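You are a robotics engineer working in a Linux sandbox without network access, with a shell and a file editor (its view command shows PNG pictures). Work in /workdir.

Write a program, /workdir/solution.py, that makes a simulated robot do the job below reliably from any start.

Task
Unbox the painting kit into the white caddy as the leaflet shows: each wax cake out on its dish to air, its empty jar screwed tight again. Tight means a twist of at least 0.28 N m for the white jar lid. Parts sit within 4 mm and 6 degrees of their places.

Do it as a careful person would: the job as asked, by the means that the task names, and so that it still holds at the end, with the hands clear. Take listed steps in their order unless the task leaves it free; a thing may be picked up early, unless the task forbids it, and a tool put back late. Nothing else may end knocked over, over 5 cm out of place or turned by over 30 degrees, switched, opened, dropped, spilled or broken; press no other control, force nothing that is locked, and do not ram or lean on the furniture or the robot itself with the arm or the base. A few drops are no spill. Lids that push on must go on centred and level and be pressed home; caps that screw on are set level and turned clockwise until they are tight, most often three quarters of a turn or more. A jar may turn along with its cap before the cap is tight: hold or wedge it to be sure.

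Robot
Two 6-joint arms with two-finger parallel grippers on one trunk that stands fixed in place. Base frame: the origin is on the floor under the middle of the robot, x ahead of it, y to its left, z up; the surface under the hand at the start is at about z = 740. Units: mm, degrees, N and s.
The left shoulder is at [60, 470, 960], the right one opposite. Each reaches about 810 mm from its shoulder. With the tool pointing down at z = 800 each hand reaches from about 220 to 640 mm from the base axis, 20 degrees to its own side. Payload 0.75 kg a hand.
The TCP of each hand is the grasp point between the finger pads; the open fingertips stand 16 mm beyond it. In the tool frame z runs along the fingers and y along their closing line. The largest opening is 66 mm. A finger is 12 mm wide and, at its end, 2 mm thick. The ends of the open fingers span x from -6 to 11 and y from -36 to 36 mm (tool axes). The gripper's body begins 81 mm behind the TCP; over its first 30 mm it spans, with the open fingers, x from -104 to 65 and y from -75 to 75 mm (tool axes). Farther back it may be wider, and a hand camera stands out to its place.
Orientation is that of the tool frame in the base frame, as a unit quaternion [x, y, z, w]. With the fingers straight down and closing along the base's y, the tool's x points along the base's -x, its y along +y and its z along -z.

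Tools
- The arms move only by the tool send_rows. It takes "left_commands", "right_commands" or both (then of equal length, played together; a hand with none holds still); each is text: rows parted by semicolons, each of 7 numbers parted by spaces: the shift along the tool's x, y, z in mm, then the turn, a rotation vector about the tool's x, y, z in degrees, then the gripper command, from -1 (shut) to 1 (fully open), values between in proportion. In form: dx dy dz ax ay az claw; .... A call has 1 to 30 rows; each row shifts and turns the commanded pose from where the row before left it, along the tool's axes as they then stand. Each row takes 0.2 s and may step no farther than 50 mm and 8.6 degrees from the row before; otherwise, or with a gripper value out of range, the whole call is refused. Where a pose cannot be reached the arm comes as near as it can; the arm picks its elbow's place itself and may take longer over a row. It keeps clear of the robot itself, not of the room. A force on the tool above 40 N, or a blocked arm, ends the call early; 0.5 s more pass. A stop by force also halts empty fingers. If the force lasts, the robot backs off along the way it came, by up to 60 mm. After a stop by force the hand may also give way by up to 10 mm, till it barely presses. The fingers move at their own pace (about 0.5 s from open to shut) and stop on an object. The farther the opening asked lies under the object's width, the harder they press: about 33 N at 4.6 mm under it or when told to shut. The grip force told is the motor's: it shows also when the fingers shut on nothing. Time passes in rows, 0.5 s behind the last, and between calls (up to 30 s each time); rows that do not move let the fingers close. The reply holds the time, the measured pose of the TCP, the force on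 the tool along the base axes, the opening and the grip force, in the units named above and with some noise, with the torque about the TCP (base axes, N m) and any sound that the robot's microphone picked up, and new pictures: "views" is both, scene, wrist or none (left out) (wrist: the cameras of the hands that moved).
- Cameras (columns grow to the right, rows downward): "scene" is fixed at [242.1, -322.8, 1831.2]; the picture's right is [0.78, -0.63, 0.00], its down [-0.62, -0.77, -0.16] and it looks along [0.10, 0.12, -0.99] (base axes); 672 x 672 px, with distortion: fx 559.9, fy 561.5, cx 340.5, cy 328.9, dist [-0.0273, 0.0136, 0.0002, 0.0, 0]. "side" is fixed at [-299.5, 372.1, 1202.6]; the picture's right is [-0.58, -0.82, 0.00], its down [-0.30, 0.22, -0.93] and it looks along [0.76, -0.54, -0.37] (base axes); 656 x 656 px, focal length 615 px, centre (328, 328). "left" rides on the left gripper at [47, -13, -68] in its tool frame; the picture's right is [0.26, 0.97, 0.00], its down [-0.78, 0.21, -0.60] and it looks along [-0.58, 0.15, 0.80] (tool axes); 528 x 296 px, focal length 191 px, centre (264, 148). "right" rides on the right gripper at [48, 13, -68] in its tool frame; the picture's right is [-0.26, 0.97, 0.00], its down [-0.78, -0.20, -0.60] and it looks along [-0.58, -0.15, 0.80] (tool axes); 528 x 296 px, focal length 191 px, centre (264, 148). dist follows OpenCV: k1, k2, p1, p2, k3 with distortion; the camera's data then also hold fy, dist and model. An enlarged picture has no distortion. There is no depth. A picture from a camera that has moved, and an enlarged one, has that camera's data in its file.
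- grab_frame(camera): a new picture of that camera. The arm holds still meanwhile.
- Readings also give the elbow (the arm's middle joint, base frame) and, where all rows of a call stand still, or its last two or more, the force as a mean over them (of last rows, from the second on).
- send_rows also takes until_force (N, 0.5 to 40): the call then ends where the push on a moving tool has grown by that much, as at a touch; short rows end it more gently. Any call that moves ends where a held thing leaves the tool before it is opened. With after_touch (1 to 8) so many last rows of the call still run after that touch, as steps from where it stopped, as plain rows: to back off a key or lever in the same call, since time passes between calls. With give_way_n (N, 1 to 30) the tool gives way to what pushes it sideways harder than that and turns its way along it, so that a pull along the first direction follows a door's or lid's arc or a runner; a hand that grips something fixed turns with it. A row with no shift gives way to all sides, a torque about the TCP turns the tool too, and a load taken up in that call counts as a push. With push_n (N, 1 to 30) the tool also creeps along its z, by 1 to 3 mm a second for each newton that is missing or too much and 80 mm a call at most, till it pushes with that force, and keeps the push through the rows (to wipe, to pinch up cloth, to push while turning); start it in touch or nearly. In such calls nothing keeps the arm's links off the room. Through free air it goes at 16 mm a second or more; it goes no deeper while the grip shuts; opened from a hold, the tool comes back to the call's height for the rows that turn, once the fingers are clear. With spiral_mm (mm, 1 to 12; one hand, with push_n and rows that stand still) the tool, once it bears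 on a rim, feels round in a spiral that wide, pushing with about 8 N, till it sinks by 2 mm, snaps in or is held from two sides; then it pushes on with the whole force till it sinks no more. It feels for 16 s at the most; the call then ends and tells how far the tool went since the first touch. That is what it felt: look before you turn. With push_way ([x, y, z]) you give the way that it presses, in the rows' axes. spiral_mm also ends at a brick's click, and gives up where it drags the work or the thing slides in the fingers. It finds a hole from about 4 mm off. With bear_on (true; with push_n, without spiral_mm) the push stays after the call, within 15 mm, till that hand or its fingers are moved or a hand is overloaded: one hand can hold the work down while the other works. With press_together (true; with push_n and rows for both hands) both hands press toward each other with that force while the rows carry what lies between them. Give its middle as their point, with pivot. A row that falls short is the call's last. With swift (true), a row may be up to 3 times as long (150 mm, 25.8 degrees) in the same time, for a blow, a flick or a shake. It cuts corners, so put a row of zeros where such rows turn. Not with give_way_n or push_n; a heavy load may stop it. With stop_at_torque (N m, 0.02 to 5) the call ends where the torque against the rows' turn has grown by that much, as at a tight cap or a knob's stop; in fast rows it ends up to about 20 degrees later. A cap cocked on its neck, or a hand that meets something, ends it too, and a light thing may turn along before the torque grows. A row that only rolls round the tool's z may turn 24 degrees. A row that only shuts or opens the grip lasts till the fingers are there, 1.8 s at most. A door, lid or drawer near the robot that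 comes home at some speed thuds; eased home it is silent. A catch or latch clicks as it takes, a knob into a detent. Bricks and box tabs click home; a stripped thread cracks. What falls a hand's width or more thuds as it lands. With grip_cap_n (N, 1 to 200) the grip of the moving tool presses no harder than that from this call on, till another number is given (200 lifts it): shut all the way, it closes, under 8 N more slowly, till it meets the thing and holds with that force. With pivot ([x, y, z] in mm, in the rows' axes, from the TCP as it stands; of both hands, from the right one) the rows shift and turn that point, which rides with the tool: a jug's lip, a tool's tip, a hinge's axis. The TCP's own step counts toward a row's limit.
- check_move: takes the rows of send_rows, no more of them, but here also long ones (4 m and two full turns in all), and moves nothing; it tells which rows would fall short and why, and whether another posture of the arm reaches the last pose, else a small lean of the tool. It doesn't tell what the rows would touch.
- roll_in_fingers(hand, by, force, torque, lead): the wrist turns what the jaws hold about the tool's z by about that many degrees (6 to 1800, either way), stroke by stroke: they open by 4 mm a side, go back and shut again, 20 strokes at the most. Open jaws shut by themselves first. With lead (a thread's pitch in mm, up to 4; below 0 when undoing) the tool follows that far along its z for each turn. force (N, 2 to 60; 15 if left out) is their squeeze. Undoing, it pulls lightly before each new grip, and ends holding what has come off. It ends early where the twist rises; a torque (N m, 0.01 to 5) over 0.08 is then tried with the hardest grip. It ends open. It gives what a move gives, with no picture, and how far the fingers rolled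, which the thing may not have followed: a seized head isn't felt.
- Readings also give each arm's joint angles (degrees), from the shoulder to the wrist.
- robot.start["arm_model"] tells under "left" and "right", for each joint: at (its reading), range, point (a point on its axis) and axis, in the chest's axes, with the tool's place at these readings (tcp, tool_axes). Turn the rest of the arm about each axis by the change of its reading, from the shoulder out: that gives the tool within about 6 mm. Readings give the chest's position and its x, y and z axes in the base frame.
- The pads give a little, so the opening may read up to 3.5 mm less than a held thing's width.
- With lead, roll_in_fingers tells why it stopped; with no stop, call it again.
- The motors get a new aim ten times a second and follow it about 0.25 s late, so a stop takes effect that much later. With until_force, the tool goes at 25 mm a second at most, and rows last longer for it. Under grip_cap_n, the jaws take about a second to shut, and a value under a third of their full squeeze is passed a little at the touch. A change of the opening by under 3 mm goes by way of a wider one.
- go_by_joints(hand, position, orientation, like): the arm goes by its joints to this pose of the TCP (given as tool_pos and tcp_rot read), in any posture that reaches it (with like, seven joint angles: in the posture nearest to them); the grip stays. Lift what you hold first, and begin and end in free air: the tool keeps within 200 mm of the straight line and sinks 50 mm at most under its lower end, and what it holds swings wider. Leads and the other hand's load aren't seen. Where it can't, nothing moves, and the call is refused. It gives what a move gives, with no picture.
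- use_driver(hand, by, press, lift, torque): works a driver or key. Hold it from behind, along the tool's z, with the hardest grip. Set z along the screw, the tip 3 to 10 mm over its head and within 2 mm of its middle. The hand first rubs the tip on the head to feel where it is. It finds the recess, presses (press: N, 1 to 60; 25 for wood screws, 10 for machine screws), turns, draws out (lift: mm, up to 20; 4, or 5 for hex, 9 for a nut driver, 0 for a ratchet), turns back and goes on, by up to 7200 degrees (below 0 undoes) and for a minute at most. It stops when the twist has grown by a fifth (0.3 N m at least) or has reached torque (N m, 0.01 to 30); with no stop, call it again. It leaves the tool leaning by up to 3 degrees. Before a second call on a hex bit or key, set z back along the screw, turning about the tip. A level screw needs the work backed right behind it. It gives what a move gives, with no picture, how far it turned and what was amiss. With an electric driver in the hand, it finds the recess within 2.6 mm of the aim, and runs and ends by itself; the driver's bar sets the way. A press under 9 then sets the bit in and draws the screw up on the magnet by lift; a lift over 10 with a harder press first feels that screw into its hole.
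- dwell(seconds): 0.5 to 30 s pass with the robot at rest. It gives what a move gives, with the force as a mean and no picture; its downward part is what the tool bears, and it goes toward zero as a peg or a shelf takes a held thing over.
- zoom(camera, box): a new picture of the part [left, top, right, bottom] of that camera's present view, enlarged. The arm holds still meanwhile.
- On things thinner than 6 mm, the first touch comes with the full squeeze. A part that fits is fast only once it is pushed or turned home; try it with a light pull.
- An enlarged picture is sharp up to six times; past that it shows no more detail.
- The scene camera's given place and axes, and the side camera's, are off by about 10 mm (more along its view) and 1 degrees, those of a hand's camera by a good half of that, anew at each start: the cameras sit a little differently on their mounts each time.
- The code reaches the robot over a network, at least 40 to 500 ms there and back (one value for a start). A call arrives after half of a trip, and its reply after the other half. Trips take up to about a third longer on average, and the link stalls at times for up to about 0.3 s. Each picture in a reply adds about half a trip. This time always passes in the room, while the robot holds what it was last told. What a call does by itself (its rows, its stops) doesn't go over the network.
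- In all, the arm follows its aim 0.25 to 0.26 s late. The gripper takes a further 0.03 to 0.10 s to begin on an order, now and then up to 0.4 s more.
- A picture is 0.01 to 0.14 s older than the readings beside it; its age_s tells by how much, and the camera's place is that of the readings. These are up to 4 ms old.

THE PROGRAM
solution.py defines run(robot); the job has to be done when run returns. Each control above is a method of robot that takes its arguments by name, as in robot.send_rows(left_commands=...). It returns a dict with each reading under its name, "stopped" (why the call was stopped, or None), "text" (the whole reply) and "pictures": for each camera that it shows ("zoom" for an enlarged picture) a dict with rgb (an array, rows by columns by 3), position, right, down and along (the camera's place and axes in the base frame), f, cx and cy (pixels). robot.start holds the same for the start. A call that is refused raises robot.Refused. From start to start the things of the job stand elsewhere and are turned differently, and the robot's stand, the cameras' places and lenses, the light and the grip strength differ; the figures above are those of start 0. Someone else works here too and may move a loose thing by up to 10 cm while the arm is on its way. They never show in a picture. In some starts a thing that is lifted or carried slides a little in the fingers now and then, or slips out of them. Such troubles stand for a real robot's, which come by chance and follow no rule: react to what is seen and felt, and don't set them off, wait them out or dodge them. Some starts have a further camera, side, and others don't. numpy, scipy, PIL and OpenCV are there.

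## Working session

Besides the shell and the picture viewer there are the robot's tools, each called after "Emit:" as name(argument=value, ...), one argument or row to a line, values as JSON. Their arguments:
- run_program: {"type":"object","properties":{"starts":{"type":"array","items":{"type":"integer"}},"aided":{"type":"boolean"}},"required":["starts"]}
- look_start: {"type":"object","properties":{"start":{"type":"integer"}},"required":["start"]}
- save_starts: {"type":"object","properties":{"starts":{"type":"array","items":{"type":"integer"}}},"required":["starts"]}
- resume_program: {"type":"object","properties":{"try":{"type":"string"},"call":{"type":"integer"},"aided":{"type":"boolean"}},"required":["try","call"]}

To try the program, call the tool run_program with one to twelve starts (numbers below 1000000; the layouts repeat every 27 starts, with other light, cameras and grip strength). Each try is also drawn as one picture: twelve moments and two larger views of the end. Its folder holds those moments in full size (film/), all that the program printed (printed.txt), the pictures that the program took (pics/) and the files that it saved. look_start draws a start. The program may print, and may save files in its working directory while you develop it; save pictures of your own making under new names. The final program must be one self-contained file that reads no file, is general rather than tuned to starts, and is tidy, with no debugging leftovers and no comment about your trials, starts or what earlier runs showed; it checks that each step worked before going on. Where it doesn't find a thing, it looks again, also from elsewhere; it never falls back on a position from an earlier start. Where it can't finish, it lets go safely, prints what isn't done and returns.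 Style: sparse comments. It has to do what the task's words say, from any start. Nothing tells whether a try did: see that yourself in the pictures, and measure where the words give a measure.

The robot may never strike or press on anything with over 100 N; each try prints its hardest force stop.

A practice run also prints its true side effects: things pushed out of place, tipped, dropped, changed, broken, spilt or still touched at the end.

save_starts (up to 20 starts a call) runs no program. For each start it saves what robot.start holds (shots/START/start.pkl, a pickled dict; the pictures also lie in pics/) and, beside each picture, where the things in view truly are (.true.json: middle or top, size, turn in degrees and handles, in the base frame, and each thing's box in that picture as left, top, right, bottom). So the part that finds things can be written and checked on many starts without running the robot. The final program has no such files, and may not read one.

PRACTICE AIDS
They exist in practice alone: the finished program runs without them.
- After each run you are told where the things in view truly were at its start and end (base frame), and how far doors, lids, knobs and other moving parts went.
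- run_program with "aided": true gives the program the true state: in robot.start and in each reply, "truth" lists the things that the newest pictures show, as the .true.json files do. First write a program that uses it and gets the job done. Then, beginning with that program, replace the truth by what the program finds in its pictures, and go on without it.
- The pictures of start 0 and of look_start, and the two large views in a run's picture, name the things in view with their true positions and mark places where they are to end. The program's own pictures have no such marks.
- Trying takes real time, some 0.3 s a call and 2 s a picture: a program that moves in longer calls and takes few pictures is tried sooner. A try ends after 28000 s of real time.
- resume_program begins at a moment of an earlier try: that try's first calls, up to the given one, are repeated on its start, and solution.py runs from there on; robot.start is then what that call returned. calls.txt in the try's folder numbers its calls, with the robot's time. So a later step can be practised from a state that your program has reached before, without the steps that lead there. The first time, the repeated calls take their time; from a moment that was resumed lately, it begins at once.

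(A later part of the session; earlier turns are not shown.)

```bash
cd /workdir; cat src/k_handling.py src/m_job.py src/z_main.py
```

```text
# ---------------------------------------------------------------- picking up and setting down

class Replan(Trouble):
    """Things are not quite as the plan took them to be."""


def parked(arm):
    return inverse(arm.side, Pose((50, 200 * arm.side, 980), about_z(-90 * arm.side) @ DOWN))


def joint_line(arm, goal):
    return [arm.q + (goal - arm.q) * share for share in eased(np.abs(goal - arm.q).max() / 5)]


class Handler:
    def __init__(self, rig, stock):
        self.rig, self.stock, self.planner, self.active = rig, stock, stock.planner, None

    def travel(self, arm, q):
        if q is None:
            raise Trouble("the %s arm cannot reach that far" % arm.name)
        for _ in range(2):
            if arm.adrift:
                arm.anchor()
            path = self.planner.route(arm, q)
            straight = [k for k, p in enumerate(path[:-1]) if abs(p[4]) < 9]
            first, last = (straight[0], straight[-1] + 1) if straight else (len(path), len(path))
            legs = (arm.follow, path[:first]), (lambda rest: arm.cross(rest[0]), path[last:]), (arm.follow, path[last + 1:])
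            stops = self.rig.stops
            if all(go(leg) for go, leg in legs if leg):
                return
            if self.rig.stops > stops:
                break
        raise Trouble("the %s arm was stopped on its way" % arm.name)

    def park(self):
        if self.active:
            self.travel(self.active, parked(self.active))
            self.active = None

    def use(self, arm):
        if self.active is not arm:
            self.park()
            self.active = arm
        for attempt in range(3):
            if arm.known:
                return
            self.calibrate(arm, attempt)
        if not arm.known:
            raise Trouble("the %s hand's camera does not show the caddy" % arm.name)

    def make_known(self, arm):
        if not arm.known:
            self.use(arm)

    def within_reach(self, arm, tool):
        """Joint angles for a tool pose, drawn toward the shoulder as far as need be."""
        inward = unit((self.rig.from_base(shoulder(arm.side)) - tool.p) * (1, 1, 0))
        return next(q for q in (arm.joints_for(tool.shifted(15 * k * inward)) for k in range(30)) if q is not None and q[2] > 45)

    def calibrate(self, arm, attempt):
        s = arm.side
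        self.travel(arm, self.within_reach(arm, Pose((-70 + 20 * attempt, (60 + 25 * attempt) * s, 960), about_z(-30 * s) @ DOWN)))
        views = []
        for opening in (40, OPEN):
            arm.grip(opening)
            views.append((arm.picture((144, 70, 384, 204)), arm.width))
        if not arm.learn_mount(views):
            return
        view = self.stock.look(arm)
        if view.fixed:
            arm.gain = arm.gain * self.rig.site.colour_gain([view])
            self.travel(arm, self.within_reach(arm, Pose((-110, 120 * s, 890), about_z(-80 * s) @ about_y(10) @ DOWN)))
            self.stock.look(arm)

    def peer(self, arm, point, tilt=26, turn=0):
        """A close view of a point, from the side of the arm's shoulder."""
        self.use(arm)
        arm.opening = OPEN
        R = about_z(heading(self.rig.from_base(shoulder(arm.side)) - point) + turn) @ about_y(tilt) @ DOWN
        self.travel(arm, self.within_reach(arm, Pose(vec(*point[:2], max(point[2] + 12, 770)) - R @ (-11, 0, 160), R)))
        return self.stock.look(arm)

    def nearer_arm(self, point):
        return min(self.rig.arms.values(), key=lambda arm: norm(self.rig.from_base(shoulder(arm.side)) - point))

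    def inspect(self, thing):
        """Takes a close look at a part and at what lies next to it."""
        view = self.peer(self.nearer_arm(thing.pose.p), thing.pose.p)
        self.examine(thing, view, 100)
        self.stock.review_neighbours(thing, view)

    def verify(self, thing, view=None):
        """Makes sure that a part is where it was left, if need be by views from other sides."""
        arm = self.active or self.nearer_arm(thing.pose.p)
        others = (self.peer(arm, thing.pose.p, tilt + 24 * thing.long, turn) for tilt, turn in ((30, 0), (22, 25), (22, -25)))
        for view in itertools.chain([view] if view else [], others):
            sighting = self.stock.seek(thing, view, 40)
            if sighting.quality > 0.55 and (sighting.shown > 0.35 or norm(sighting.pose.p - thing.pose.p) < 4):
                self.stock.note(thing, sighting)
                thing.placed = self.stock.is_home(thing)
                return
        thing.pose, thing.placed = None, False
        raise Trouble("the %s is not where it should be" % thing.name)

    def sweep(self, thing):
        """Searches the table with the hands' cameras."""
        for y, x in itertools.product((340, 170, 0, -170, -340), (-110, 110)):
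            point = vec(x, y, BOARD)
            finder = self.stock.finder(self.peer(self.nearer_arm(point), point), point)
            found = finder.find(thing, self.stock.places_near(point, 175), 6)
            if found and found[0].quality > 0.62:
                return self.stock.note(thing, found[0])

    def move(self, arm, target, step=12.0):
        if not arm.move(target, step):
            raise Trouble("the %s hand was stopped" % arm.name)

    def holds(self, arm, width):
        return max(width - 4.5, 0.4 * width) < arm.width < width + 1.2

    def pick(self, move):
        arm, thing, grip, tool = move.arm, move.thing, move.grip, move.pick.tool
        self.use(arm)
        arm.opening = move.pick.opening
        planned = thing.pose
        self.travel(arm, arm.joints_for(tool.shifted(way_in(tool) * hover_height(thing, planned, tool)), move.pick.q))
        for stage in range(2):
            view = self.stock.look(arm)
            again = self.stock.recheck(thing, view) if stage else None
            if again and again.level and again.quality > 0.55:
                self.stock.note(thing, again)
            elif not again or again.shown > 0.3:
                self.examine(thing, view, 10 if stage else 100)
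            if stage == 0 and self.stock.is_home(thing):
                thing.placed = True
                raise Replan("the %s is in its place already" % thing.name)
            self.confirm(thing, planned)
            tool = aligned(thing, thing.pose, grip.pose, tool)
            if stage == 0:
                over = tool.shifted(way_in(tool) * (hover_height(thing, planned, tool) - 21))
                self.move(arm, over)
                arm.settle(over, (1.3, 3.0, 1.5), PAD_POINT, 3)
                self.move(arm, tool, 5)
            arm.settle(tool, (2.0, 2.0, 2.0) if stage == 0 else (1.1, 1.0, 1.5), PAD_POINT, 3)
        arm.grip(0, thing.squeeze)
        if not self.holds(arm, grip.width):
            arm.grip(move.pick.opening)
            self.stock.lose(thing)
            raise Trouble("the fingers missed the %s" % thing.name)
        arm.load, arm.hold = thing, centred(thing, arm.pose.inv() * thing.pose, grip)
        arm.held_width, arm.origin, thing.placed = arm.width, thing.pose if thing.level else None, False
        thing.surprises, thing.doubted = 0, False
        way = self.planner.lift_way(thing, self.planner.obstacles(thing))[0]
        self.move(arm, arm.pose.shifted(way * 30), 7)

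    def nudge(self, cake):
        plan = self.planner.nudge(cake)
        if plan is None:
            raise Trouble("the fingers cannot get at the %s" % cake.name)
        (arm, tool, stroke), planned = plan, cake.pose
        self.use(arm)
        arm.opening = 0
        self.travel(arm, arm.joints_for(tool.shifted(30 * Z)))
        self.examine(cake, self.stock.look(arm), 100)
        self.confirm(cake, planned)
        tool = tool.shifted((cake.pose.p - planned.p) * (1, 1, 0))
        for height, within in ((9, (0.8, 2.0, 1.5)), (0, (1.5, 1.2, 2.0))):
            self.move(arm, tool.shifted(height * Z), 5)
            arm.settle(tool.shifted(height * Z), within, (PAD_X, 0, TIP), 4)
        self.move(arm, tool.shifted(stroke), 2)
        self.move(arm, tool.shifted(0.8 * stroke + 30 * Z), 6)
        self.inspect(cake)

    def confirm(self, thing, planned):
        """Calls a pick off if the part is not as planned; every other large change is first checked from above."""
        change = departure(thing, planned)
        if change > 20:
            thing.doubted = not thing.doubted
            if thing.doubted:
                thing.pose = None
                raise Trouble("the %s has moved" % thing.name)
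        if change > 3 + thing.surprises:
            thing.surprises += 1
            raise Replan("the %s is not where it was thought to be" % thing.name)

    def examine(self, thing, view, reach):
        sighting = self.stock.seek(thing, view, reach)
        if sighting.quality < 0.45:
            self.stock.lose(thing)
            raise Trouble("the %s is not to be seen" % thing.name)
        self.stock.note(thing, sighting)

    def still_holds(self, arm):
        return arm.width > arm.held_width - np.clip(0.25 * arm.held_width, 1.0, 8.0)

    def check_hold(self, arm, margin=0.3):
        """Looks where the hand is, and how the part sits in it; a slide must fit better by the margin to be believed."""
        thing = arm.load
        view = self.stock.look(arm)
        if not self.still_holds(arm):
            raise Trouble("the %s slipped out of the fingers" % thing.name)
        tool, around = view.tool, self.planner.obstacles(thing)
        pose = tool * arm.hold
        axes, pad = np.kron(np.eye(2), tool.R), Pose(tool(PAD_POINT))

        def fit(start, shift, lean):
            lever = np.eye(6)
            lever[:3, 3:] = np.radians(np.cross(np.eye(3), start.p - pad.p)).T
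            spread = lever @ axes * vec(shift, 0.2, shift, 0.6 * lean + 0.2, lean, 0.6 * lean + 0.2)
            return Sighting(thing, view, around, start, without_spin(thing, start.R, spread @ spread.T), 2.0 + shift)

        best = fit(pose, 0.5, 0.35)
        slides = ([pose.shifted(-h * way_in(tool)) for h in (2.5, 5, 7.5)], 0.7, 0.5, margin / 3), \
                 ([pad.nudged(np.r_[0, 0, 0, a * tool.R[:, 1]]) * pad.inv() * pose for a in (-10, -5, 0, 5, 10)], 0.7, 3, margin * 0.7), \
                 ([pose.nudged(axes @ vec(x, 0, z, 0, a, 0)) for x, z, a in SLIDES], 3, 4, margin)
        for starts, shift, lean, need in slides:
            if best.share < 0.97 - need:
                other = max((fit(s, shift, lean) for s in starts), key=lambda s: s.evidence)
                if other.share > best.share + need and other.evidence > best.evidence * (1 + need) + 2:
                    best = other
        if best.share > 0.4:
            arm.hold = tool.inv() * best.pose
        self.last_hold = best
        return view

    def place(self, move):
        arm, thing, goal = move.arm, move.thing, move.goal
        sink = thing.sink if move.final else 0.0
        down = -goal.R[2] * thing.depth(goal.R)

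        def tool_at(height):
            return aligned(thing, goal.shifted(Z * height), arm.hold.inv(), move.drop.tool)

        self.travel(arm, arm.joints_for(tool_at(sink + 24), move.drop.q))
        view = self.check_hold(arm)
        if move.final and not self.stock.caddy_stands(view):
            raise Trouble("the caddy is not where it was")
        for attempt in range(4):
            self.move(arm, tool_at(sink + 7), 7)
            self.check_hold(arm, 0.12 if attempt else 0.3)
            tips = min(tool_at(0)(finger_section(s, arm.width, 0))[:, 2].min() for s in (1, -1))
            last = max(0.3, goal(down)[2] + sink + 1.0 - tips)
            leeway = (thing.play, (sink - last) * min(thing.slack + 0.06 * attempt, 0.42)) if move.final else (2.0, 8.0)
            way_down = tool_at(last), arm.hold(down), sink - last, *leeway
            done = arm.ease_in(*way_down)
            if not done and sink > 4 and (attempt or not thing.long) and self.still_holds(arm):
                arm.feel_in(-Z)
                done = arm.ease_in(*way_down)
            if done or not self.still_holds(arm):
                break
            self.move(arm, tool_at(sink + 14), 7)
        else:
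            raise Trouble("the %s does not go into its place" % thing.name)
        self.release(arm, move.drop.opening, goal)
        if thing.long and move.final:
            arm.grip(OPEN)
        self.verify(thing, self.stock.look(arm))

    def release(self, arm, opening, pose):
        thing = arm.load
        arm.grip(opening)
        arm.load, thing.pose, thing.level = None, aligned(thing, pose, Pose(), arm.pose * arm.hold), True
        self.move(arm, arm.pose.shifted(way_in(arm.pose) * hover_height(thing, pose, arm.pose)), 8)

    def report(self, trouble):
        print("Trying again:", trouble)

    @contextlib.contextmanager
    def regardless(self):
        try:
            yield
        except Trouble as trouble:
            self.report(trouble)

    def rise(self, arm, height):
        for step in (height, height / 3):
            try:
                return arm.move(arm.pose.shifted(way_in(arm.pose) * step), 8)
            except Trouble:
                continue

    def set_down(self, arm):
        """Puts what the hand holds back where it came from, or else on a free spot."""
        thing = arm.load
        obstacles, grip = self.planner.obstacles(thing), Grip(Z, 0, 0, arm.width + 1)
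        grip.pose = arm.hold.inv()
        spots = [s for lean in thing.leans[:1] + thing.lying for s in self.planner.free_spots(thing, obstacles, lean, True)]
        if arm.origin and self.planner.room_round(thing, arm.origin, self.planner.bodies(thing)) > 5:
            spots.append(arm.origin)
        stops = [(self.planner.stop(arm, thing, spot, grip, obstacles, 60), spot) for spot in spots]
        stops = [(stop.cost + 10 * (spot is not arm.origin), k, stop, spot) for k, (stop, spot) in enumerate(stops) if stop]
        if not stops:
            raise Trouble("there is no room to set the %s down" % thing.name)
        stop, spot = min(stops)[2:]
        self.place(Transfer(thing, arm, grip, stop, spot, stop, False))

    def back_off(self):
        """Leaves the working hand empty and clear of things."""
        arm = self.active
        for attempt in range(3):
            if arm is None or arm.load is None or not self.still_holds(arm):
                break
            with self.regardless():
                if arm.pose.p[2] < 850:
                    self.rise(arm, 30)
                return self.set_down(arm)
        if arm is not None:
            if arm.load is not None and self.still_holds(arm):
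                self.lower_till_touch(arm)
            if arm.load is not None:
                arm.load.pose, arm.load = None, None
            if arm.opening < arm.width + 1:
                arm.grip(arm.width + 10)
            self.rise(arm, 35)

    def lower_till_touch(self, arm):
        """Brings what the hand holds down on the board in front of the caddy."""
        part = arm.pose * arm.hold
        spot = self.rig.site.poses["caddy"]((-137, np.clip(part.p[1], -120, 120), max(part.p[2], 860)))
        with self.regardless():
            self.travel(arm, arm.joints_for(arm.pose.shifted(spot - part.p), arm.q))
        drop = (arm.pose * arm.hold)(arm.load.solids.skin(10))[:, 2].min() - BOARD
        with self.regardless():
            arm.move(arm.pose.shifted(-Z * drop), 5, free=False, until_force=6)

    def transfer(self, move):
        if isinstance(move.thing, Jar) and not move.thing.tight and move.grip.tilt < 60:
            return Screwing(self, move).run()
        self.pick(move)
        self.place(move)


PAD_POINT = (PAD_X, 0, TIP - 5)
SLIDES = [(x, z, a) for x, z in ((0, 0), (5, 0), (-5, 0), (0, 5), (0, -4)) for a in (0, 12, -12)]


def departure(thing, planned):
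    """How far a part has shifted or turned from where the plan had it, in millimetres and degrees alike."""
    turn = angle(thing.pose.R[:, 0], planned.R[:, 0]) if thing.period else 0.0
    return max(norm(thing.pose.p - planned.p), 0.75 * angle(thing.pose.R[:, 2], planned.R[:, 2]), 0.75 * min(turn, 180 - turn))


def centred(thing, hold, grip):
    """A part's pose in the tool frame once the fingers have squared it up."""
    meant = aligned(thing, Pose(), grip.pose, hold.inv()).inv()
    turn = swing(hold.R @ meant.R[1], Y)
    return Pose((hold.p[0], meant.p[1], hold.p[2]), turn @ hold.R)


# ---------------------------------------------------------------- the job

class Job:
    def __init__(self, robot):
        self.rig = Rig(robot)
        self.stock = Inventory(self.rig)
        self.hands = Handler(self.rig, self.stock)

    def begin(self):
        arms = self.rig.arms.values()
        for arm in arms:
            arm.anchor()
        if not any(self.rig.follow({arm: joint_line(arm, parked(arm)) for arm in arms}) for _ in range(2)):
            raise Trouble("the arms could not clear the view")
        if not any(self.stock.overhead.locate() for _ in range(3)):
            raise Trouble("the caddy is not to be seen")
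        self.stock.survey()
        self.rig.from_base = self.stock.overhead.base_frame()

    def survey(self):
        self.hands.park()
        for thing in self.stock.survey():
            with self.hands.regardless():
                self.hands.verify(thing)

    def attempt(self, step, *arguments):
        """Runs a step; if it fails, frees the hands and looks at everything afresh."""
        try:
            step(*arguments)
            return True
        except Replan as trouble:
            self.hands.report(trouble)
            return True
        except (Trouble, self.rig.robot.Refused) as trouble:
            self.hands.report(trouble)
            self.hands.back_off()
            self.survey()
            return False

    def advance(self, thing):
        move = self.stock.planner.next_transfer(thing)
        if move is None:
            self.hands.inspect(thing)
            move = self.stock.planner.next_transfer(thing)
        if move is not None:
            self.hands.transfer(move)
        elif isinstance(thing, Cake):
            self.hands.nudge(thing)
        else:
            raise Trouble("there is no way to take the %s to its place" % thing.name)

    def set_aside(self, thing):
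        move = self.stock.planner.aside(thing, thing.pose.p) or self.stock.planner.next_transfer(thing)
        if move is None:
            raise Trouble("there is no way to lift the %s" % thing.name)
        self.hands.transfer(move)

    def uncover(self, cake):
        """Looks for a cake under the trays that lean and in the jars."""
        trays, jars = ([t for t in self.stock.things if isinstance(t, kind)] for kind in (Tray, Jar))
        for cover in trays + jars:
            if cake.pose is None and cover in trays and cover.pose is not None and not cover.placed:
                self.attempt(self.hands.inspect, cover)
            for _ in range(3):
                suspect = not cover.level if cover in trays else not cover.tight
                if cake.pose is None and cover.pose is not None and suspect and self.attempt(self.set_aside, cover):
                    self.survey()

    def find(self, thing):
        """Looks for a missing part from above, then where it would not show from there, then all over from close by."""
        self.survey()
        if isinstance(thing, Cake):
            self.uncover(thing)
        elif thing.pose is None and thing.long:
            thing.pose, thing.level = thing.goals(self.rig.site)[0], True
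            self.attempt(self.hands.verify, thing)
        if thing.pose is None:
            self.attempt(self.hands.sweep, thing)

    def put_away(self, thing):
        failures = 0
        for _ in range(12):
            if thing.pose is None:
                self.find(thing)
            if thing.placed or thing.pose is None or failures > 3:
                return
            failures += not self.attempt(self.advance, thing)

    def run(self):
        """Goes by the leaflet's order and checks each of its steps from above; a second pass takes up what is left."""
        self.begin()
        things = self.stock.things
        for _ in range(2):
            rounds = dict.fromkeys(things, 2)
            while any(rounds[t] and not t.placed for t in things):
                thing = next(t for t in things if rounds[t] and not t.placed)
                rounds[thing] -= 1
                self.put_away(thing)
                if not any(rounds[t] and not t.placed for t in things if type(t) is type(thing)):
                    self.survey()

    def let_go(self):
        for step in (self.hands.back_off, self.hands.park):
            try:
                step()
            except (Trouble, self.rig.robot.Refused) as trouble:
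                print("Could not clear the hand:", trouble)


def run(robot):
    job = Job(robot)
    try:
        job.run()
    except (Trouble, Defeat, robot.Refused) as trouble:
        print("Giving up:", trouble)
    finally:
        job.let_go()
    left = [thing.name for thing in job.stock.things if not thing.placed]
    print("Not done: " + ", ".join(left) if left else "All parts are in the caddy, and both lids are tight.")
```

```bash
cd /workdir; cat src/g_things.py src/h_detect.py
```

```text
# ---------------------------------------------------------------- the parts of the kit
# A part's frame starts in its middle, with z up as the part is to stand in the caddy.

BACKGROUND = vec(195, 188, 172)
BEADS = {"pink": vec(125, 45, 70), "blue": vec(40, 48, 80)}
SMOKE, STEEL = vec(135, 130, 118), vec(110, 110, 105)
PLASTIC_HUE = {"pink": (26.0, 15.0), "blue": (113.0, 20.0)}
TWEEZERS_SHAPE = ((-60, 2.1, 1.2), (-38, 4.1, 2.5), (-25, 5, 2.5), (10, 5, 2.2), (57, 4.5, 1.5))


def flanks(radii, low, high, eye, inner, outer, count):
    """The two outlines of a cone or cylinder that stands along z."""
    half = np.degrees(np.arccos(min(radii[0] / max(norm(eye[:2]), 1e-6), 1)))
    normals = [flat(heading(eye) + s * half) for s in (1, -1)]
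    e = join([segment(n * radii[0] + Z * low, n * radii[1] + Z * high, n, inner, outer, count) for n in normals])
    return e if half > 20 else e[:0]


def rounded(e, eye, radius):
    """Moves points from a square edge to where it shows once it is rounded."""
    graze = unit(np.cross(e.t, eye - e.p))
    graze *= np.sign((graze * e.n).sum(1, keepdims=True))
    e.p = e.p + radius * (np.where(e.tag[:, None] == CREASE, e.n, graze) - np.sqrt(2) * e.n)
    return e


def rim(radius, z, way, eye, inner, outer, count, bevel=0.4, crease=False):
    """What shows of the edge round a cylinder's top (way 1) or bottom (way -1)."""
    e = circle(Z * z, radius, inner, outer, count)
    flank, face = (unit(eye - e.p) * e.n).sum(1) > 0.1, (eye[2] - z) * way > 0
    e.n = unit(e.n + way * Z)
    e.step[flank & face], e.tag[flank & face] = 0, CREASE
    return rounded(e[(flank != face) | (flank & face & crease)], eye, bevel)


def rough(e):
    e.tag[:] = ROUGH
    return e


def filling(radius, heights):
    return np.array([flat(a) * radius + Z * z for z in heights for a in (0, 90, 180, 270)])


class Grip:
    """The tool's pose on a part: leaning by tilt, its fingertips so far beyond a point that lies between them."""

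    def __init__(self, point, tilt, beyond, width, cost=0.0, turn=0.0):
        R = about_z(turn) @ about_y(tilt) @ DOWN
        self.pose, self.width, self.cost, self.tilt = Pose(point - R @ (PAD_X, 0, TIP - beyond), R), width, cost, abs(tilt)


def either_way(*tilts):
    return sorted({s * t for t in tilts for s in (1, -1)}, key=abs)


def down_to(drop, tilt):
    """How far leaning fingertips reach when their lower corner is to be so far under a point."""
    return (drop - 5 * abs(np.sin(np.radians(tilt)))) / np.cos(np.radians(tilt))


class Thing:
    period, yaw, squeeze, fall, slack, slant = 0.0, 0.0, 30, 0.3, 0.42, 4.0
    leans, props, lying, long = (0.0,), (), (), False
    hue, tolerance, least = 0.0, 15.0, 0.17

    def __init__(self, colour=None):
        self.colour, self.name = colour, " ".join(filter(None, (colour, self.noun)))
        self.pose, self.level, self.placed, self.surprises, self.doubted = None, True, False, 0, False

    def tint(self, red, blue, light, shade):
        """How much each pixel looks like this part, if shadows may darken it by shade."""
        off = np.abs(wrap(np.degrees(np.arctan2(blue + 0.03, red)) - self.hue))
        return np.clip(2 - off / self.tolerance, 0, 1) * np.clip(np.hypot(red, blue + 0.03) / self.least * 2 - 1, 0, 1)

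    def body(self, pose=None):
        return self.solids.moved(pose or self.pose)

    def goals(self, site):
        return [site.poses["caddy"] * Pose(mouth + Z * (self.half - self.sink), about_z(self.yaw)) for mouth in self.mouths]

    def stances(self):
        """Orientations in which it can rest, each with whether that is on a level surface."""
        for lean in self.leans + self.props:
            span = self.period if lean % 180 == 0 else 360.0
            sweep = np.radians(span) * self.solids.half.max() * (abs(np.sin(np.radians(lean))) if lean % 180 else 1)
            for turn in np.linspace(0, span, int(max(sweep, 2 * span / 360 * self.half * np.pi * (lean == 90)) / 4.2) + 1, endpoint=False):
                yield about_z(turn) @ about_y(lean), lean in self.leans

    def askew(self, pose):
        return min(abs(angle(pose.R[:, 2], Z) - lean) for lean in self.leans) > 5

    def depth(self, R):
        """How far its lowest point lies under its middle."""
        s, down = self.solids, -R[2]
        reach = np.abs(down @ s.axes) * s.half
        reach[s.is_round, :2] = (np.hypot(*reach[s.is_round, :2].T) / 2)[:, None]
        return float((s.centre @ down + reach.sum(1)).max())


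class Cake(Thing):
    noun, half, sink, play, squeeze, fall = "wax cake", 5.0, 4.0, 1.5, 5, 2.4
    grips = [Grip(Z * 2.5, t, down_to(4.8, t), 29, (t / 22) ** 2) for t in (0, 12, -12, 24, -24, 34)]
    solids, core = cylinder(14.5, -5, 5), np.vstack([filling(12, (2,)), filling(9, (0,)) @ about_z(45)])

    def __init__(self, colour):
        super().__init__(colour)
        self.hue, self.mouths = {"pink": 5.0, "blue": 137.0}[colour], [DISH[colour]]

    def outline(self, eye):
        c = WAX[self.colour]
        up = np.sign(eye[2])
        return join([flanks((14.5, 14.5), -4, 4, eye, c, HUE, 2), rim(14.5, 5 * up, up, eye, c, HUE, 36, 1.0, True),
                     rough(rim(14.4, -5 * up, -up, eye, 0.6 * c, BACKGROUND, 28, 1.0))])


class Jar(Thing):
    noun, half, sink, play, mouths = "jar", 15.5, 8.0, 0.7, WELLS
    grips = [Grip(Z * 9.5, t, 7, 43, (t / 30) ** 2) for t in either_way(0, 12, 24, 32, 40, 46, 52, 58)]
    grips += [Grip(Z * 11, t, 6, 43, 5) for t in either_way(49, 52, 55)]
    grips += [Grip(Z * 9.5, t, 7, 43, 6) for t in either_way(70, 82, 94, 106, 118)]
    grips += [Grip(Z * -7, t, 6, 38, 8) for t in either_way(132, 144)]
    leans, props, lying = (0.0, 82.5, 180.0), (20.0,), (82.5,)
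    tight = False
    solids, core = cylinder(21.5, 3.5, 15.5) + cylinder(19, -15.5, 3.5), np.vstack([filling(14, (13,)), filling(6, (11,))])

    def tint(self, red, blue, light, shade):
        return np.clip(2 - np.hypot(red - 0.01, blue + 0.05) / 0.11, 0, 1) * np.clip((light + shade - 4.2) / 0.3, 0, 1)

    def outline(self, eye):
        lid = join([flanks((21.3, 21.3), 4, 15, eye, WHITE, None, 3), rim(21.5, 15.5, 1, eye, WHITE, None, 44, crease=True),
                    rim(21.3, 3.5, -1, eye, WHITE, None, 36, crease=True)])
        glass = flanks((19, 19), -15, 3, eye, SMOKE, BACKGROUND, 5) + rim(19.3, -15.5, -1, eye, SMOKE, BACKGROUND, 32)
        return lid + rough(glass)[~cylinder(25, 3.5, 15.5).hides(glass.p, eye, 0)]


class Tray(Thing):
    noun, half, sink, play, mouths, period, yaw, squeeze = "lilac tray", 8.0, 5.0, 0.8, BEDS, 180.0, 90.0, 20
    grips = [Grip(vec(x, 0, 4), t, down_to(5.5, t), 48, (t / 30) ** 2 + (x / 14) ** 2) for t in (0, 15, -15, 30, -30) for x in (0, 20, -20)]
    grips += [Grip(vec(0, y, 4), t, down_to(5.5, t), 2.4, 8 + (t / 30) ** 2) for t in (0, 25, -25) for y in (22.8, -22.8)]
    hue, tolerance, least, slack, slant = 51.0, 20.0, 0.125, 0.25, 2.0
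    solids, core = open_box(44, 24, 2.4, -8, -4, 8), np.mgrid[-36:37:18, -15:16:15, 0:1].reshape(3, -1).T

    def tint(self, red, blue, light, shade):
        return super().tint(red, blue, light, shade) * np.clip((light + shade - 4.3) / 0.3, 0, 1)

    def outline(self, eye):
        parts = []
        for out, along, reach, half in sides((44, 24)):
            def line(inset, z, n, inner, outer, tag=0, gap=4.0):
                middle, ends = out * (reach - inset) + Z * z, along * (half - 2)
                return segment(middle - ends, middle + ends, unit(n), inner, outer, int(2 * half / gap), tag)

            if unit(eye - out * reach) @ out > 0.15:
                parts += [rounded(line(0, 8, out + Z, LILAC, 0.75 * LILAC, CREASE), eye, 0.6),
                          rounded(line(0, -8, out - Z, 0.6 * LILAC, BACKGROUND, ROUGH), eye, 2.0)]
            else:
                parts += [rounded(line(0, 8, out + Z, LILAC, HUE), eye, 0.6), line(1.8, 7.8, out + Z, 0.65 * LILAC, LILAC, gap=8.0)]
        return join(parts)


class Tube(Thing):
    noun, half, sink, play = "tube", 27.0, 25.0, 0.8
    grips = [Grip(Z * 20, t, 7, 25, (t / 35) ** 2 + (0 < t < 50) + 2 * (20 < t < 50)) for t in either_way(0, 12, 24, 32, 40, 46, 52, 60)]
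    grips += [Grip(Z * 0, t, 6, 24, 6) for t in either_way(70, 82, 94, 106, 118, 130)]
    grips += [Grip(Z * -16, t, 7, 24, 8) for t in either_way(132, 144)]
    leans, props, lying = (0.0, 90.0, 180.0), (72.0, 102.0), (90.0,)
    solids, core = cylinder(12.5, -27, 27), np.vstack([filling(9, (24, 21)), filling(5, (22,)), filling(4, (-8,))])

    def __init__(self, colour):
        super().__init__(colour)
        (self.hue, self.tolerance), self.mouths = PLASTIC_HUE[colour], [TUBE_HOLE[colour]]

    def outline(self, eye):
        c, b = PLASTIC[self.colour], BEADS[self.colour]
        cap = join([flanks((12.4, 12.4), 16, 27, eye, c, HUE, 4), rim(12.5, 27, 1, eye, c, HUE, 32, 0.8, True),
                    rim(12.3, 16.4, -1, eye, c, None, 20)[:None if eye[2] > 16 else 0]])
        beads = flanks((11, 11), -25, 12, eye, b, BACKGROUND, 9) + rim(11, -25.5, -1, eye, b, BACKGROUND, 16)
        return cap + rough(beads)[~cylinder(14.5, 16, 27).hides(beads.p, eye, 0)]


class Pen(Thing):
    noun, half, sink, play = "pen", 60.0, 44.0, 1.5
    grips = [Grip(Z * z, t, 7, 10, (t < 0) * 4 + ((abs(t) - 45) / 14) ** 2 + 1.5 * (z > 4))
             for z in (4, 12) for t in either_way(45, 52, 60, 68)]
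    grips += [Grip(Z * 6, t, down_to(4, 90 - abs(t)), 10, 8) for t in either_way(60, 68, 80, 92, 104, 116)]
    leans, long, slant = (90.0,), True, 7.0
    solids = cylinder(6.4, -46, -7.5) + cylinder(5.5, -7.5, 60) + cylinder(3, -53, -46) + cylinder(1.2, -60, -53)
    core = filling(1.5, (-48, 0, 14, 28, 42, 54))

    def __init__(self, colour):
        super().__init__(colour)
        (self.hue, self.tolerance), self.mouths = PLASTIC_HUE[colour], [PEN_HOLE[colour]]

    def outline(self, eye):
        c = PLASTIC[self.colour]
        e = join([flanks((4.8, 4.8), -6, 58, eye, c, HUE, 16), flanks((1.8, 5), -53, -46, eye, c, HUE, 3),
                  flanks((6.1, 6.1), -42, -10, eye, WHITE, None, 7), rim(4.7, 59.6, 1, eye, c, HUE, 14, 1.0),
                  rim(6.1, -45, -1, eye, WHITE, None, 16)[:None if eye[2] > 0 else 0]])
        for z, way in ((-7.2, -1), (-44.3, 1)):
            joint = circle(Z * z, 5.1, c, WHITE, 18)
            joint = joint[(unit(eye - joint.p) * joint.n).sum(1) > (0.12 if (eye[2] - z) * way < 0 else 0.55)]
            joint.n[:] = way * Z
            e = e + joint
        return e


class Tweezers(Thing):
    noun, half, sink, play, mouths, period = "tweezers", 60.0, 44.0, 0.9, [SLOT], 180.0
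    grips = [Grip(Z * 8, t, 7, 10, (t < 0) * 4 + ((abs(t) - 45) / 14) ** 2) for t in either_way(45, 52, 60, 68)]
    grips += [Grip(Z * -5, t, down_to(2, 90 - abs(t)), 10, 8) for t in either_way(60, 68, 80, 92, 104, 116)]
    leans, long, slant = (90.0,), True, 7.0
    solids = box((-2.5, 2.5), (-5, 5), (-38, 60)) + box((-2, 2), (-3.2, 3.2), (-60, -38))
    core = filling(1.0, (-32, -15, 0, 15, 30, 45, 55))

    def tint(self, red, blue, light, shade):
        return np.clip(2 - np.hypot(red - 0.01, blue + 0.05) / 0.08, 0, 1) * np.clip((5.15 - light) / 0.15, 0, 1)

    def outline(self, eye):
        face, parts = np.sign(eye[0]), []
        for s in (1, -1):
            for (z0, y0, x0), (z1, y1, x1), count in zip(TWEEZERS_SHAPE, TWEEZERS_SHAPE[1:], (6, 3, 8, 10)):
                side = -face if s * eye[1] > 5 else face
                parts.append(segment((side * x0, s * y0, z0), (side * x1, s * y1, z1), s * Y, STEEL, None, count))
        end = -face if eye[2] > 60 else face
        return join(parts + [segment((face * 2.5, -4, -38), (face * 2.5, 4, -38), -Z, STEEL, WHITE, 8),
                             segment((1.5 * end, -2.5, 60), (1.5 * end, 2.5, 60), Z, STEEL, None, 4)])


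# ---------------------------------------------------------------- finding the parts in a picture

def without_spin(thing, R, cov):
    if not thing.period:
        keep = np.eye(3) - np.outer(R[:, 2], R[:, 2])
        cov[3:, 3:] = keep @ cov[3:, 3:] @ keep + 1e-3 * np.eye(3)
    return cov


def spread_of(thing, R, shift, height, lean, turn):
    """Covariance of a nudge of a part's pose."""
    return without_spin(thing, R, np.diag(vec(shift, shift, height, lean, lean, turn) ** 2))


def over_ring(view, colour, points):
    """Which points are seen against one of the caddy's rings of this colour."""
    eye, points = view.caddy.inv()(view.pose.p), view.caddy.inv()(points)
    over = np.zeros(len(points), bool)
    for centre, radius in [(p, r) for c, p, r in RINGS if c == colour]:
        behind = eye + (points - eye) * ((centre[2] - eye[2]) / np.minimum(points[:, 2:] - eye[2], -1e-3))
        over |= np.abs(np.linalg.norm(behind - centre, axis=1) - radius - 2.6) < 2.0 + 1.5 / view.scale(view.caddy(centre))
    return over


class Sighting:
    """A part's pose as fitted to a view, from a start and a prior; quality is near 1 for a perfect match."""

    def __init__(self, thing, view, around, start, cov, reach, level=False, prior=None):
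        prior = prior or start
        scale = view.scale(start.p)
        first = float(np.clip(reach * scale, 3, 16))
        pose, around = start, around.near(start.p, thing.half + 110)
        for reaches in ((first, 0.7 * first + 0.6, 0.4 * first + 1), (0.25 * first + 1.5, 2)):
            e = thing.outline(pose.inv()(view.pose.p))
            sight = ~around.hides(pose(e.p), view.pose.p, 1.2) & ~over_ring(view, thing.colour, pose(e.p))
            fit = fit_edges(lambda x: [(view, e.moved(prior.nudged(x)), None, sight)], pose.minus(prior), cov, reaches, np.zeros(6))
            pose = prior.nudged(fit.x)
        core = pose(thing.core)
        uv = view.project(core)
        shown = view.open_at(uv) & ~around.hides(core, view.pose.p, 1.2)
        self.tint = view.tint(thing, uv)[shown].mean() if shown.any() else 0.0
        self.shown = fit.seen.mean()
        weight = np.where(fit.tags == ROUGH, 0.35, 1.0)
        self.share = weight @ fit.found / (weight @ (0.1 + 0.9 * fit.seen) + 1.5)
        self.quality = self.share * min(0.2 + 1.3 * self.tint, 1.0)
        self.evidence = weight @ (1.3 * fit.found - 0.3 * fit.seen)
        self.start, self.pose, self.cov, self.level = start, pose, fit.cov, level


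class Finder:
    """Looks for parts in one view, round a point of interest."""

    def __init__(self, view, site, point):
        self.view, self.around, self.floors = view, site.solids(), site.solids()
        self.rack, known_edges = RACK_TOP.moved(site.poses["right carton"]), site.edges(view)
        blur = max(1.2 * view.scale(point), 1.0)
        level = log_colours(view.img, blur, 10)
        self.slopes = [cv2.Sobel(level, -1, dx, 1 - dx, scale=blur * 0.31) for dx in (1, 0)]
        self.mask = (view.hidden > 0.5).astype(np.uint8)
        for a, b in zip(*(view.project(known_edges.p + s * known_edges.t).round().astype(int).tolist() for s in (-3.5, 3.5))):
            cv2.line(self.mask, a, b, 1, int(2 * blur) + 1)
        self.sharp = sum(np.einsum("ijk,ijk->ij", s, s) for s in self.slopes) > 0.14 ** 2

    def add(self, thing):
        """Takes a part as found, so that its outline is not mistaken for another."""
        body = thing.body()
        self.around = self.around + body
        if isinstance(thing, Tray):
            self.floors, body = self.floors + body[:int(thing.level)], body[1:]
        for k in range(len(body.half)):
            hull = cv2.convexHull(self.view.project(body[k:k + 1].skin(8)).round().clip(-5000, 5000).astype(np.int32))
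            cv2.fillConvexPoly(self.mask, hull, 1)
            cv2.polylines(self.mask, [hull], True, 1, 5)

    def resting(self, thing, xy, R):
        points = np.c_[np.atleast_2d(xy)[:, :2], np.zeros(len(np.atleast_2d(xy)))]
        points[:, 2] = (self.floors + self.rack[:int(thing.long)]).top(points, 4) + thing.depth(R)
        return points

    def candidates(self, thing, places, count):
        """The resting poses at these places whose outlines match best."""
        view, found = self.view, []
        tint = np.where(view.hidden > 0.5, np.float32(0.45), view.tint(thing))
        size = int(40 * view.scale(places.mean(0))) + 1
        busy = cv2.blur((self.sharp & (self.mask == 0)).astype(np.float32), (size, size))
        near = cv2.dilate(tint * (1 - self.mask), np.ones((size // 2 + 1,) * 2))
        uv = view.project(self.resting(thing, places, next(thing.stances())[0]))
        places = places[view.inside(uv) & (view.sample(uv, near) > 0.7) & (view.sample(uv, busy) > 0.05)]
        cells = places[:, :2] // (0.1 * (view.pose.p[2] - BOARD) + 15)
        for cell in np.unique(cells, axis=0):
            floor = self.resting(thing, places[(cells == cell).all(1)], np.eye(3)) - Z * thing.half
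            for R, level in thing.stances():
                points = floor + Z * thing.depth(R)
                colour = view.sample(view.project(points[:, None] + thing.core @ R.T), tint).mean(1)
                points, colour = points[colour > 0.45], colour[colour > 0.45]
                if len(points):
                    score = self.outline_match(thing, points, R) * np.minimum(colour + 0.2, 1)
                    found += [(score[k], Pose(points[k], R), level) for k in np.argsort(-score)[:2] if score[k] > 0.2]
        best = []
        for _, pose, level in sorted(found, key=lambda f: -f[0]):
            rivals = [b for b, _ in best if norm(b.p - pose.p) < 25]
            if len(rivals) < 3 and all(angle(b.R[:, 2], pose.R[:, 2]) > 15 or norm(b.p - pose.p) > 8 for b in rivals):
                best.append((pose, level))
                if len(best) == count:
                    break
        return best

    def outline_match(self, thing, points, R):
        view, middle = self.view, Pose(points.mean(0), R)
        e = thing.outline(middle.inv()(view.pose.p))[::2]
        _, t, n = image_normals(view, e.moved(middle))
        uv = view.project(points[:, None] + e.p @ R.T)
        gx, gy = (view.sample(uv, s) for s in self.slopes)
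        step, sideways = (gx * d[:, :1] + gy * d[:, 1:] for d in (n, t))
        size = np.linalg.norm(e.step, axis=1)
        strength = np.where(size > 0, (step * unit(e.step)).sum(2), np.linalg.norm(step, axis=2)) - 0.7 * np.linalg.norm(sideways, axis=2)
        match = np.clip(strength / np.maximum(0.45 * size, 0.2), 0, 1)
        return np.where(view.sample(uv, self.mask) > 0, 0.25, match).mean(1)

    def sight(self, thing, pose, level, reach=4.0):
        """The best fit near a resting pose: level if that will do, else leaning."""
        view, around = self.view, self.around
        first = Sighting(thing, view, around, pose, spread_of(thing, pose.R, 6, 0.3, 0.3, 10), reach, level)
        if level and not 0.2 < first.quality < 0.8:
            return first
        starts = [first.pose] + [first.pose.nudged(np.r_[0, 0, 4, 17 * flat(a)]) for a in range(0, 360, 60) if level and thing.leans[0] == 0]
        loose = max((Sighting(thing, view, around, s, spread_of(thing, s.R, 8, 5, 12, 12), reach) for s in starts), key=lambda s: s.quality)
        loose.quality -= 0.1
        leans = loose.quality > first.quality + 0.05 and thing.askew(loose.pose)
        return self.seat(thing, loose) if leans or not level else first

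    def seat(self, thing, sighting):
        """Slides a leaning part along the line of sight till it rests on something."""
        ray, skin = unit(sighting.pose.p - self.view.pose.p), sighting.pose(thing.solids.skin(6))
        around, slides = self.around.near(sighting.pose.p, thing.half + 60), np.arange(-12, 12.1, 0.5)
        doubt = np.sqrt(ray @ sighting.cov[:3, :3] @ ray)
        gaps = vec(*[around.distance(skin + s * ray).min() for s in slides])
        sighting.pose = sighting.pose.shifted(ray * slides[((slides / doubt) ** 2 + np.minimum((gaps / 1.5) ** 2, 9)).argmin()])
        return sighting

    def is_propped(self, thing, pose):
        """Whether a leaning part touches something on the side that would fall."""
        skin = pose(thing.solids.skin(4))
        low = unit((skin[skin[:, 2].argmin()] - pose.p) * (1, 1, 0))
        return self.around.distance(skin[(skin - pose.p) @ low < 2]).min(initial=NEVER) < 2.0

    def overlap(self, thing, pose):
        return -self.around.distance(pose(thing.solids.skin(4))).min()

    def find(self, thing, places, count=4):
        """Sightings of a part at distinct places, the best first."""
        best, found, skin = [], [self.sight(thing, *c) for c in self.candidates(thing, places, count)], thing.solids.skin(4)
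        for s in found:
            s.quality -= min(0.8 * (self.around.distance(s.pose(skin)) < -1.1).mean(), 0.25)
        for s in sorted(found, key=lambda s: -s.quality):
            if all(norm(s.pose.p - b.pose.p) > 25 for b in best):
                best.append(s)
        return best

    def search(self, thing, places):
        """As find, over a wide area; long parts are first looked for on their rack."""
        found = self.find(thing, places[self.rack.top(places) > 0], 6) if thing.long else []
        return found if found and found[0].quality > 0.6 else self.find(thing, places, 10)
```

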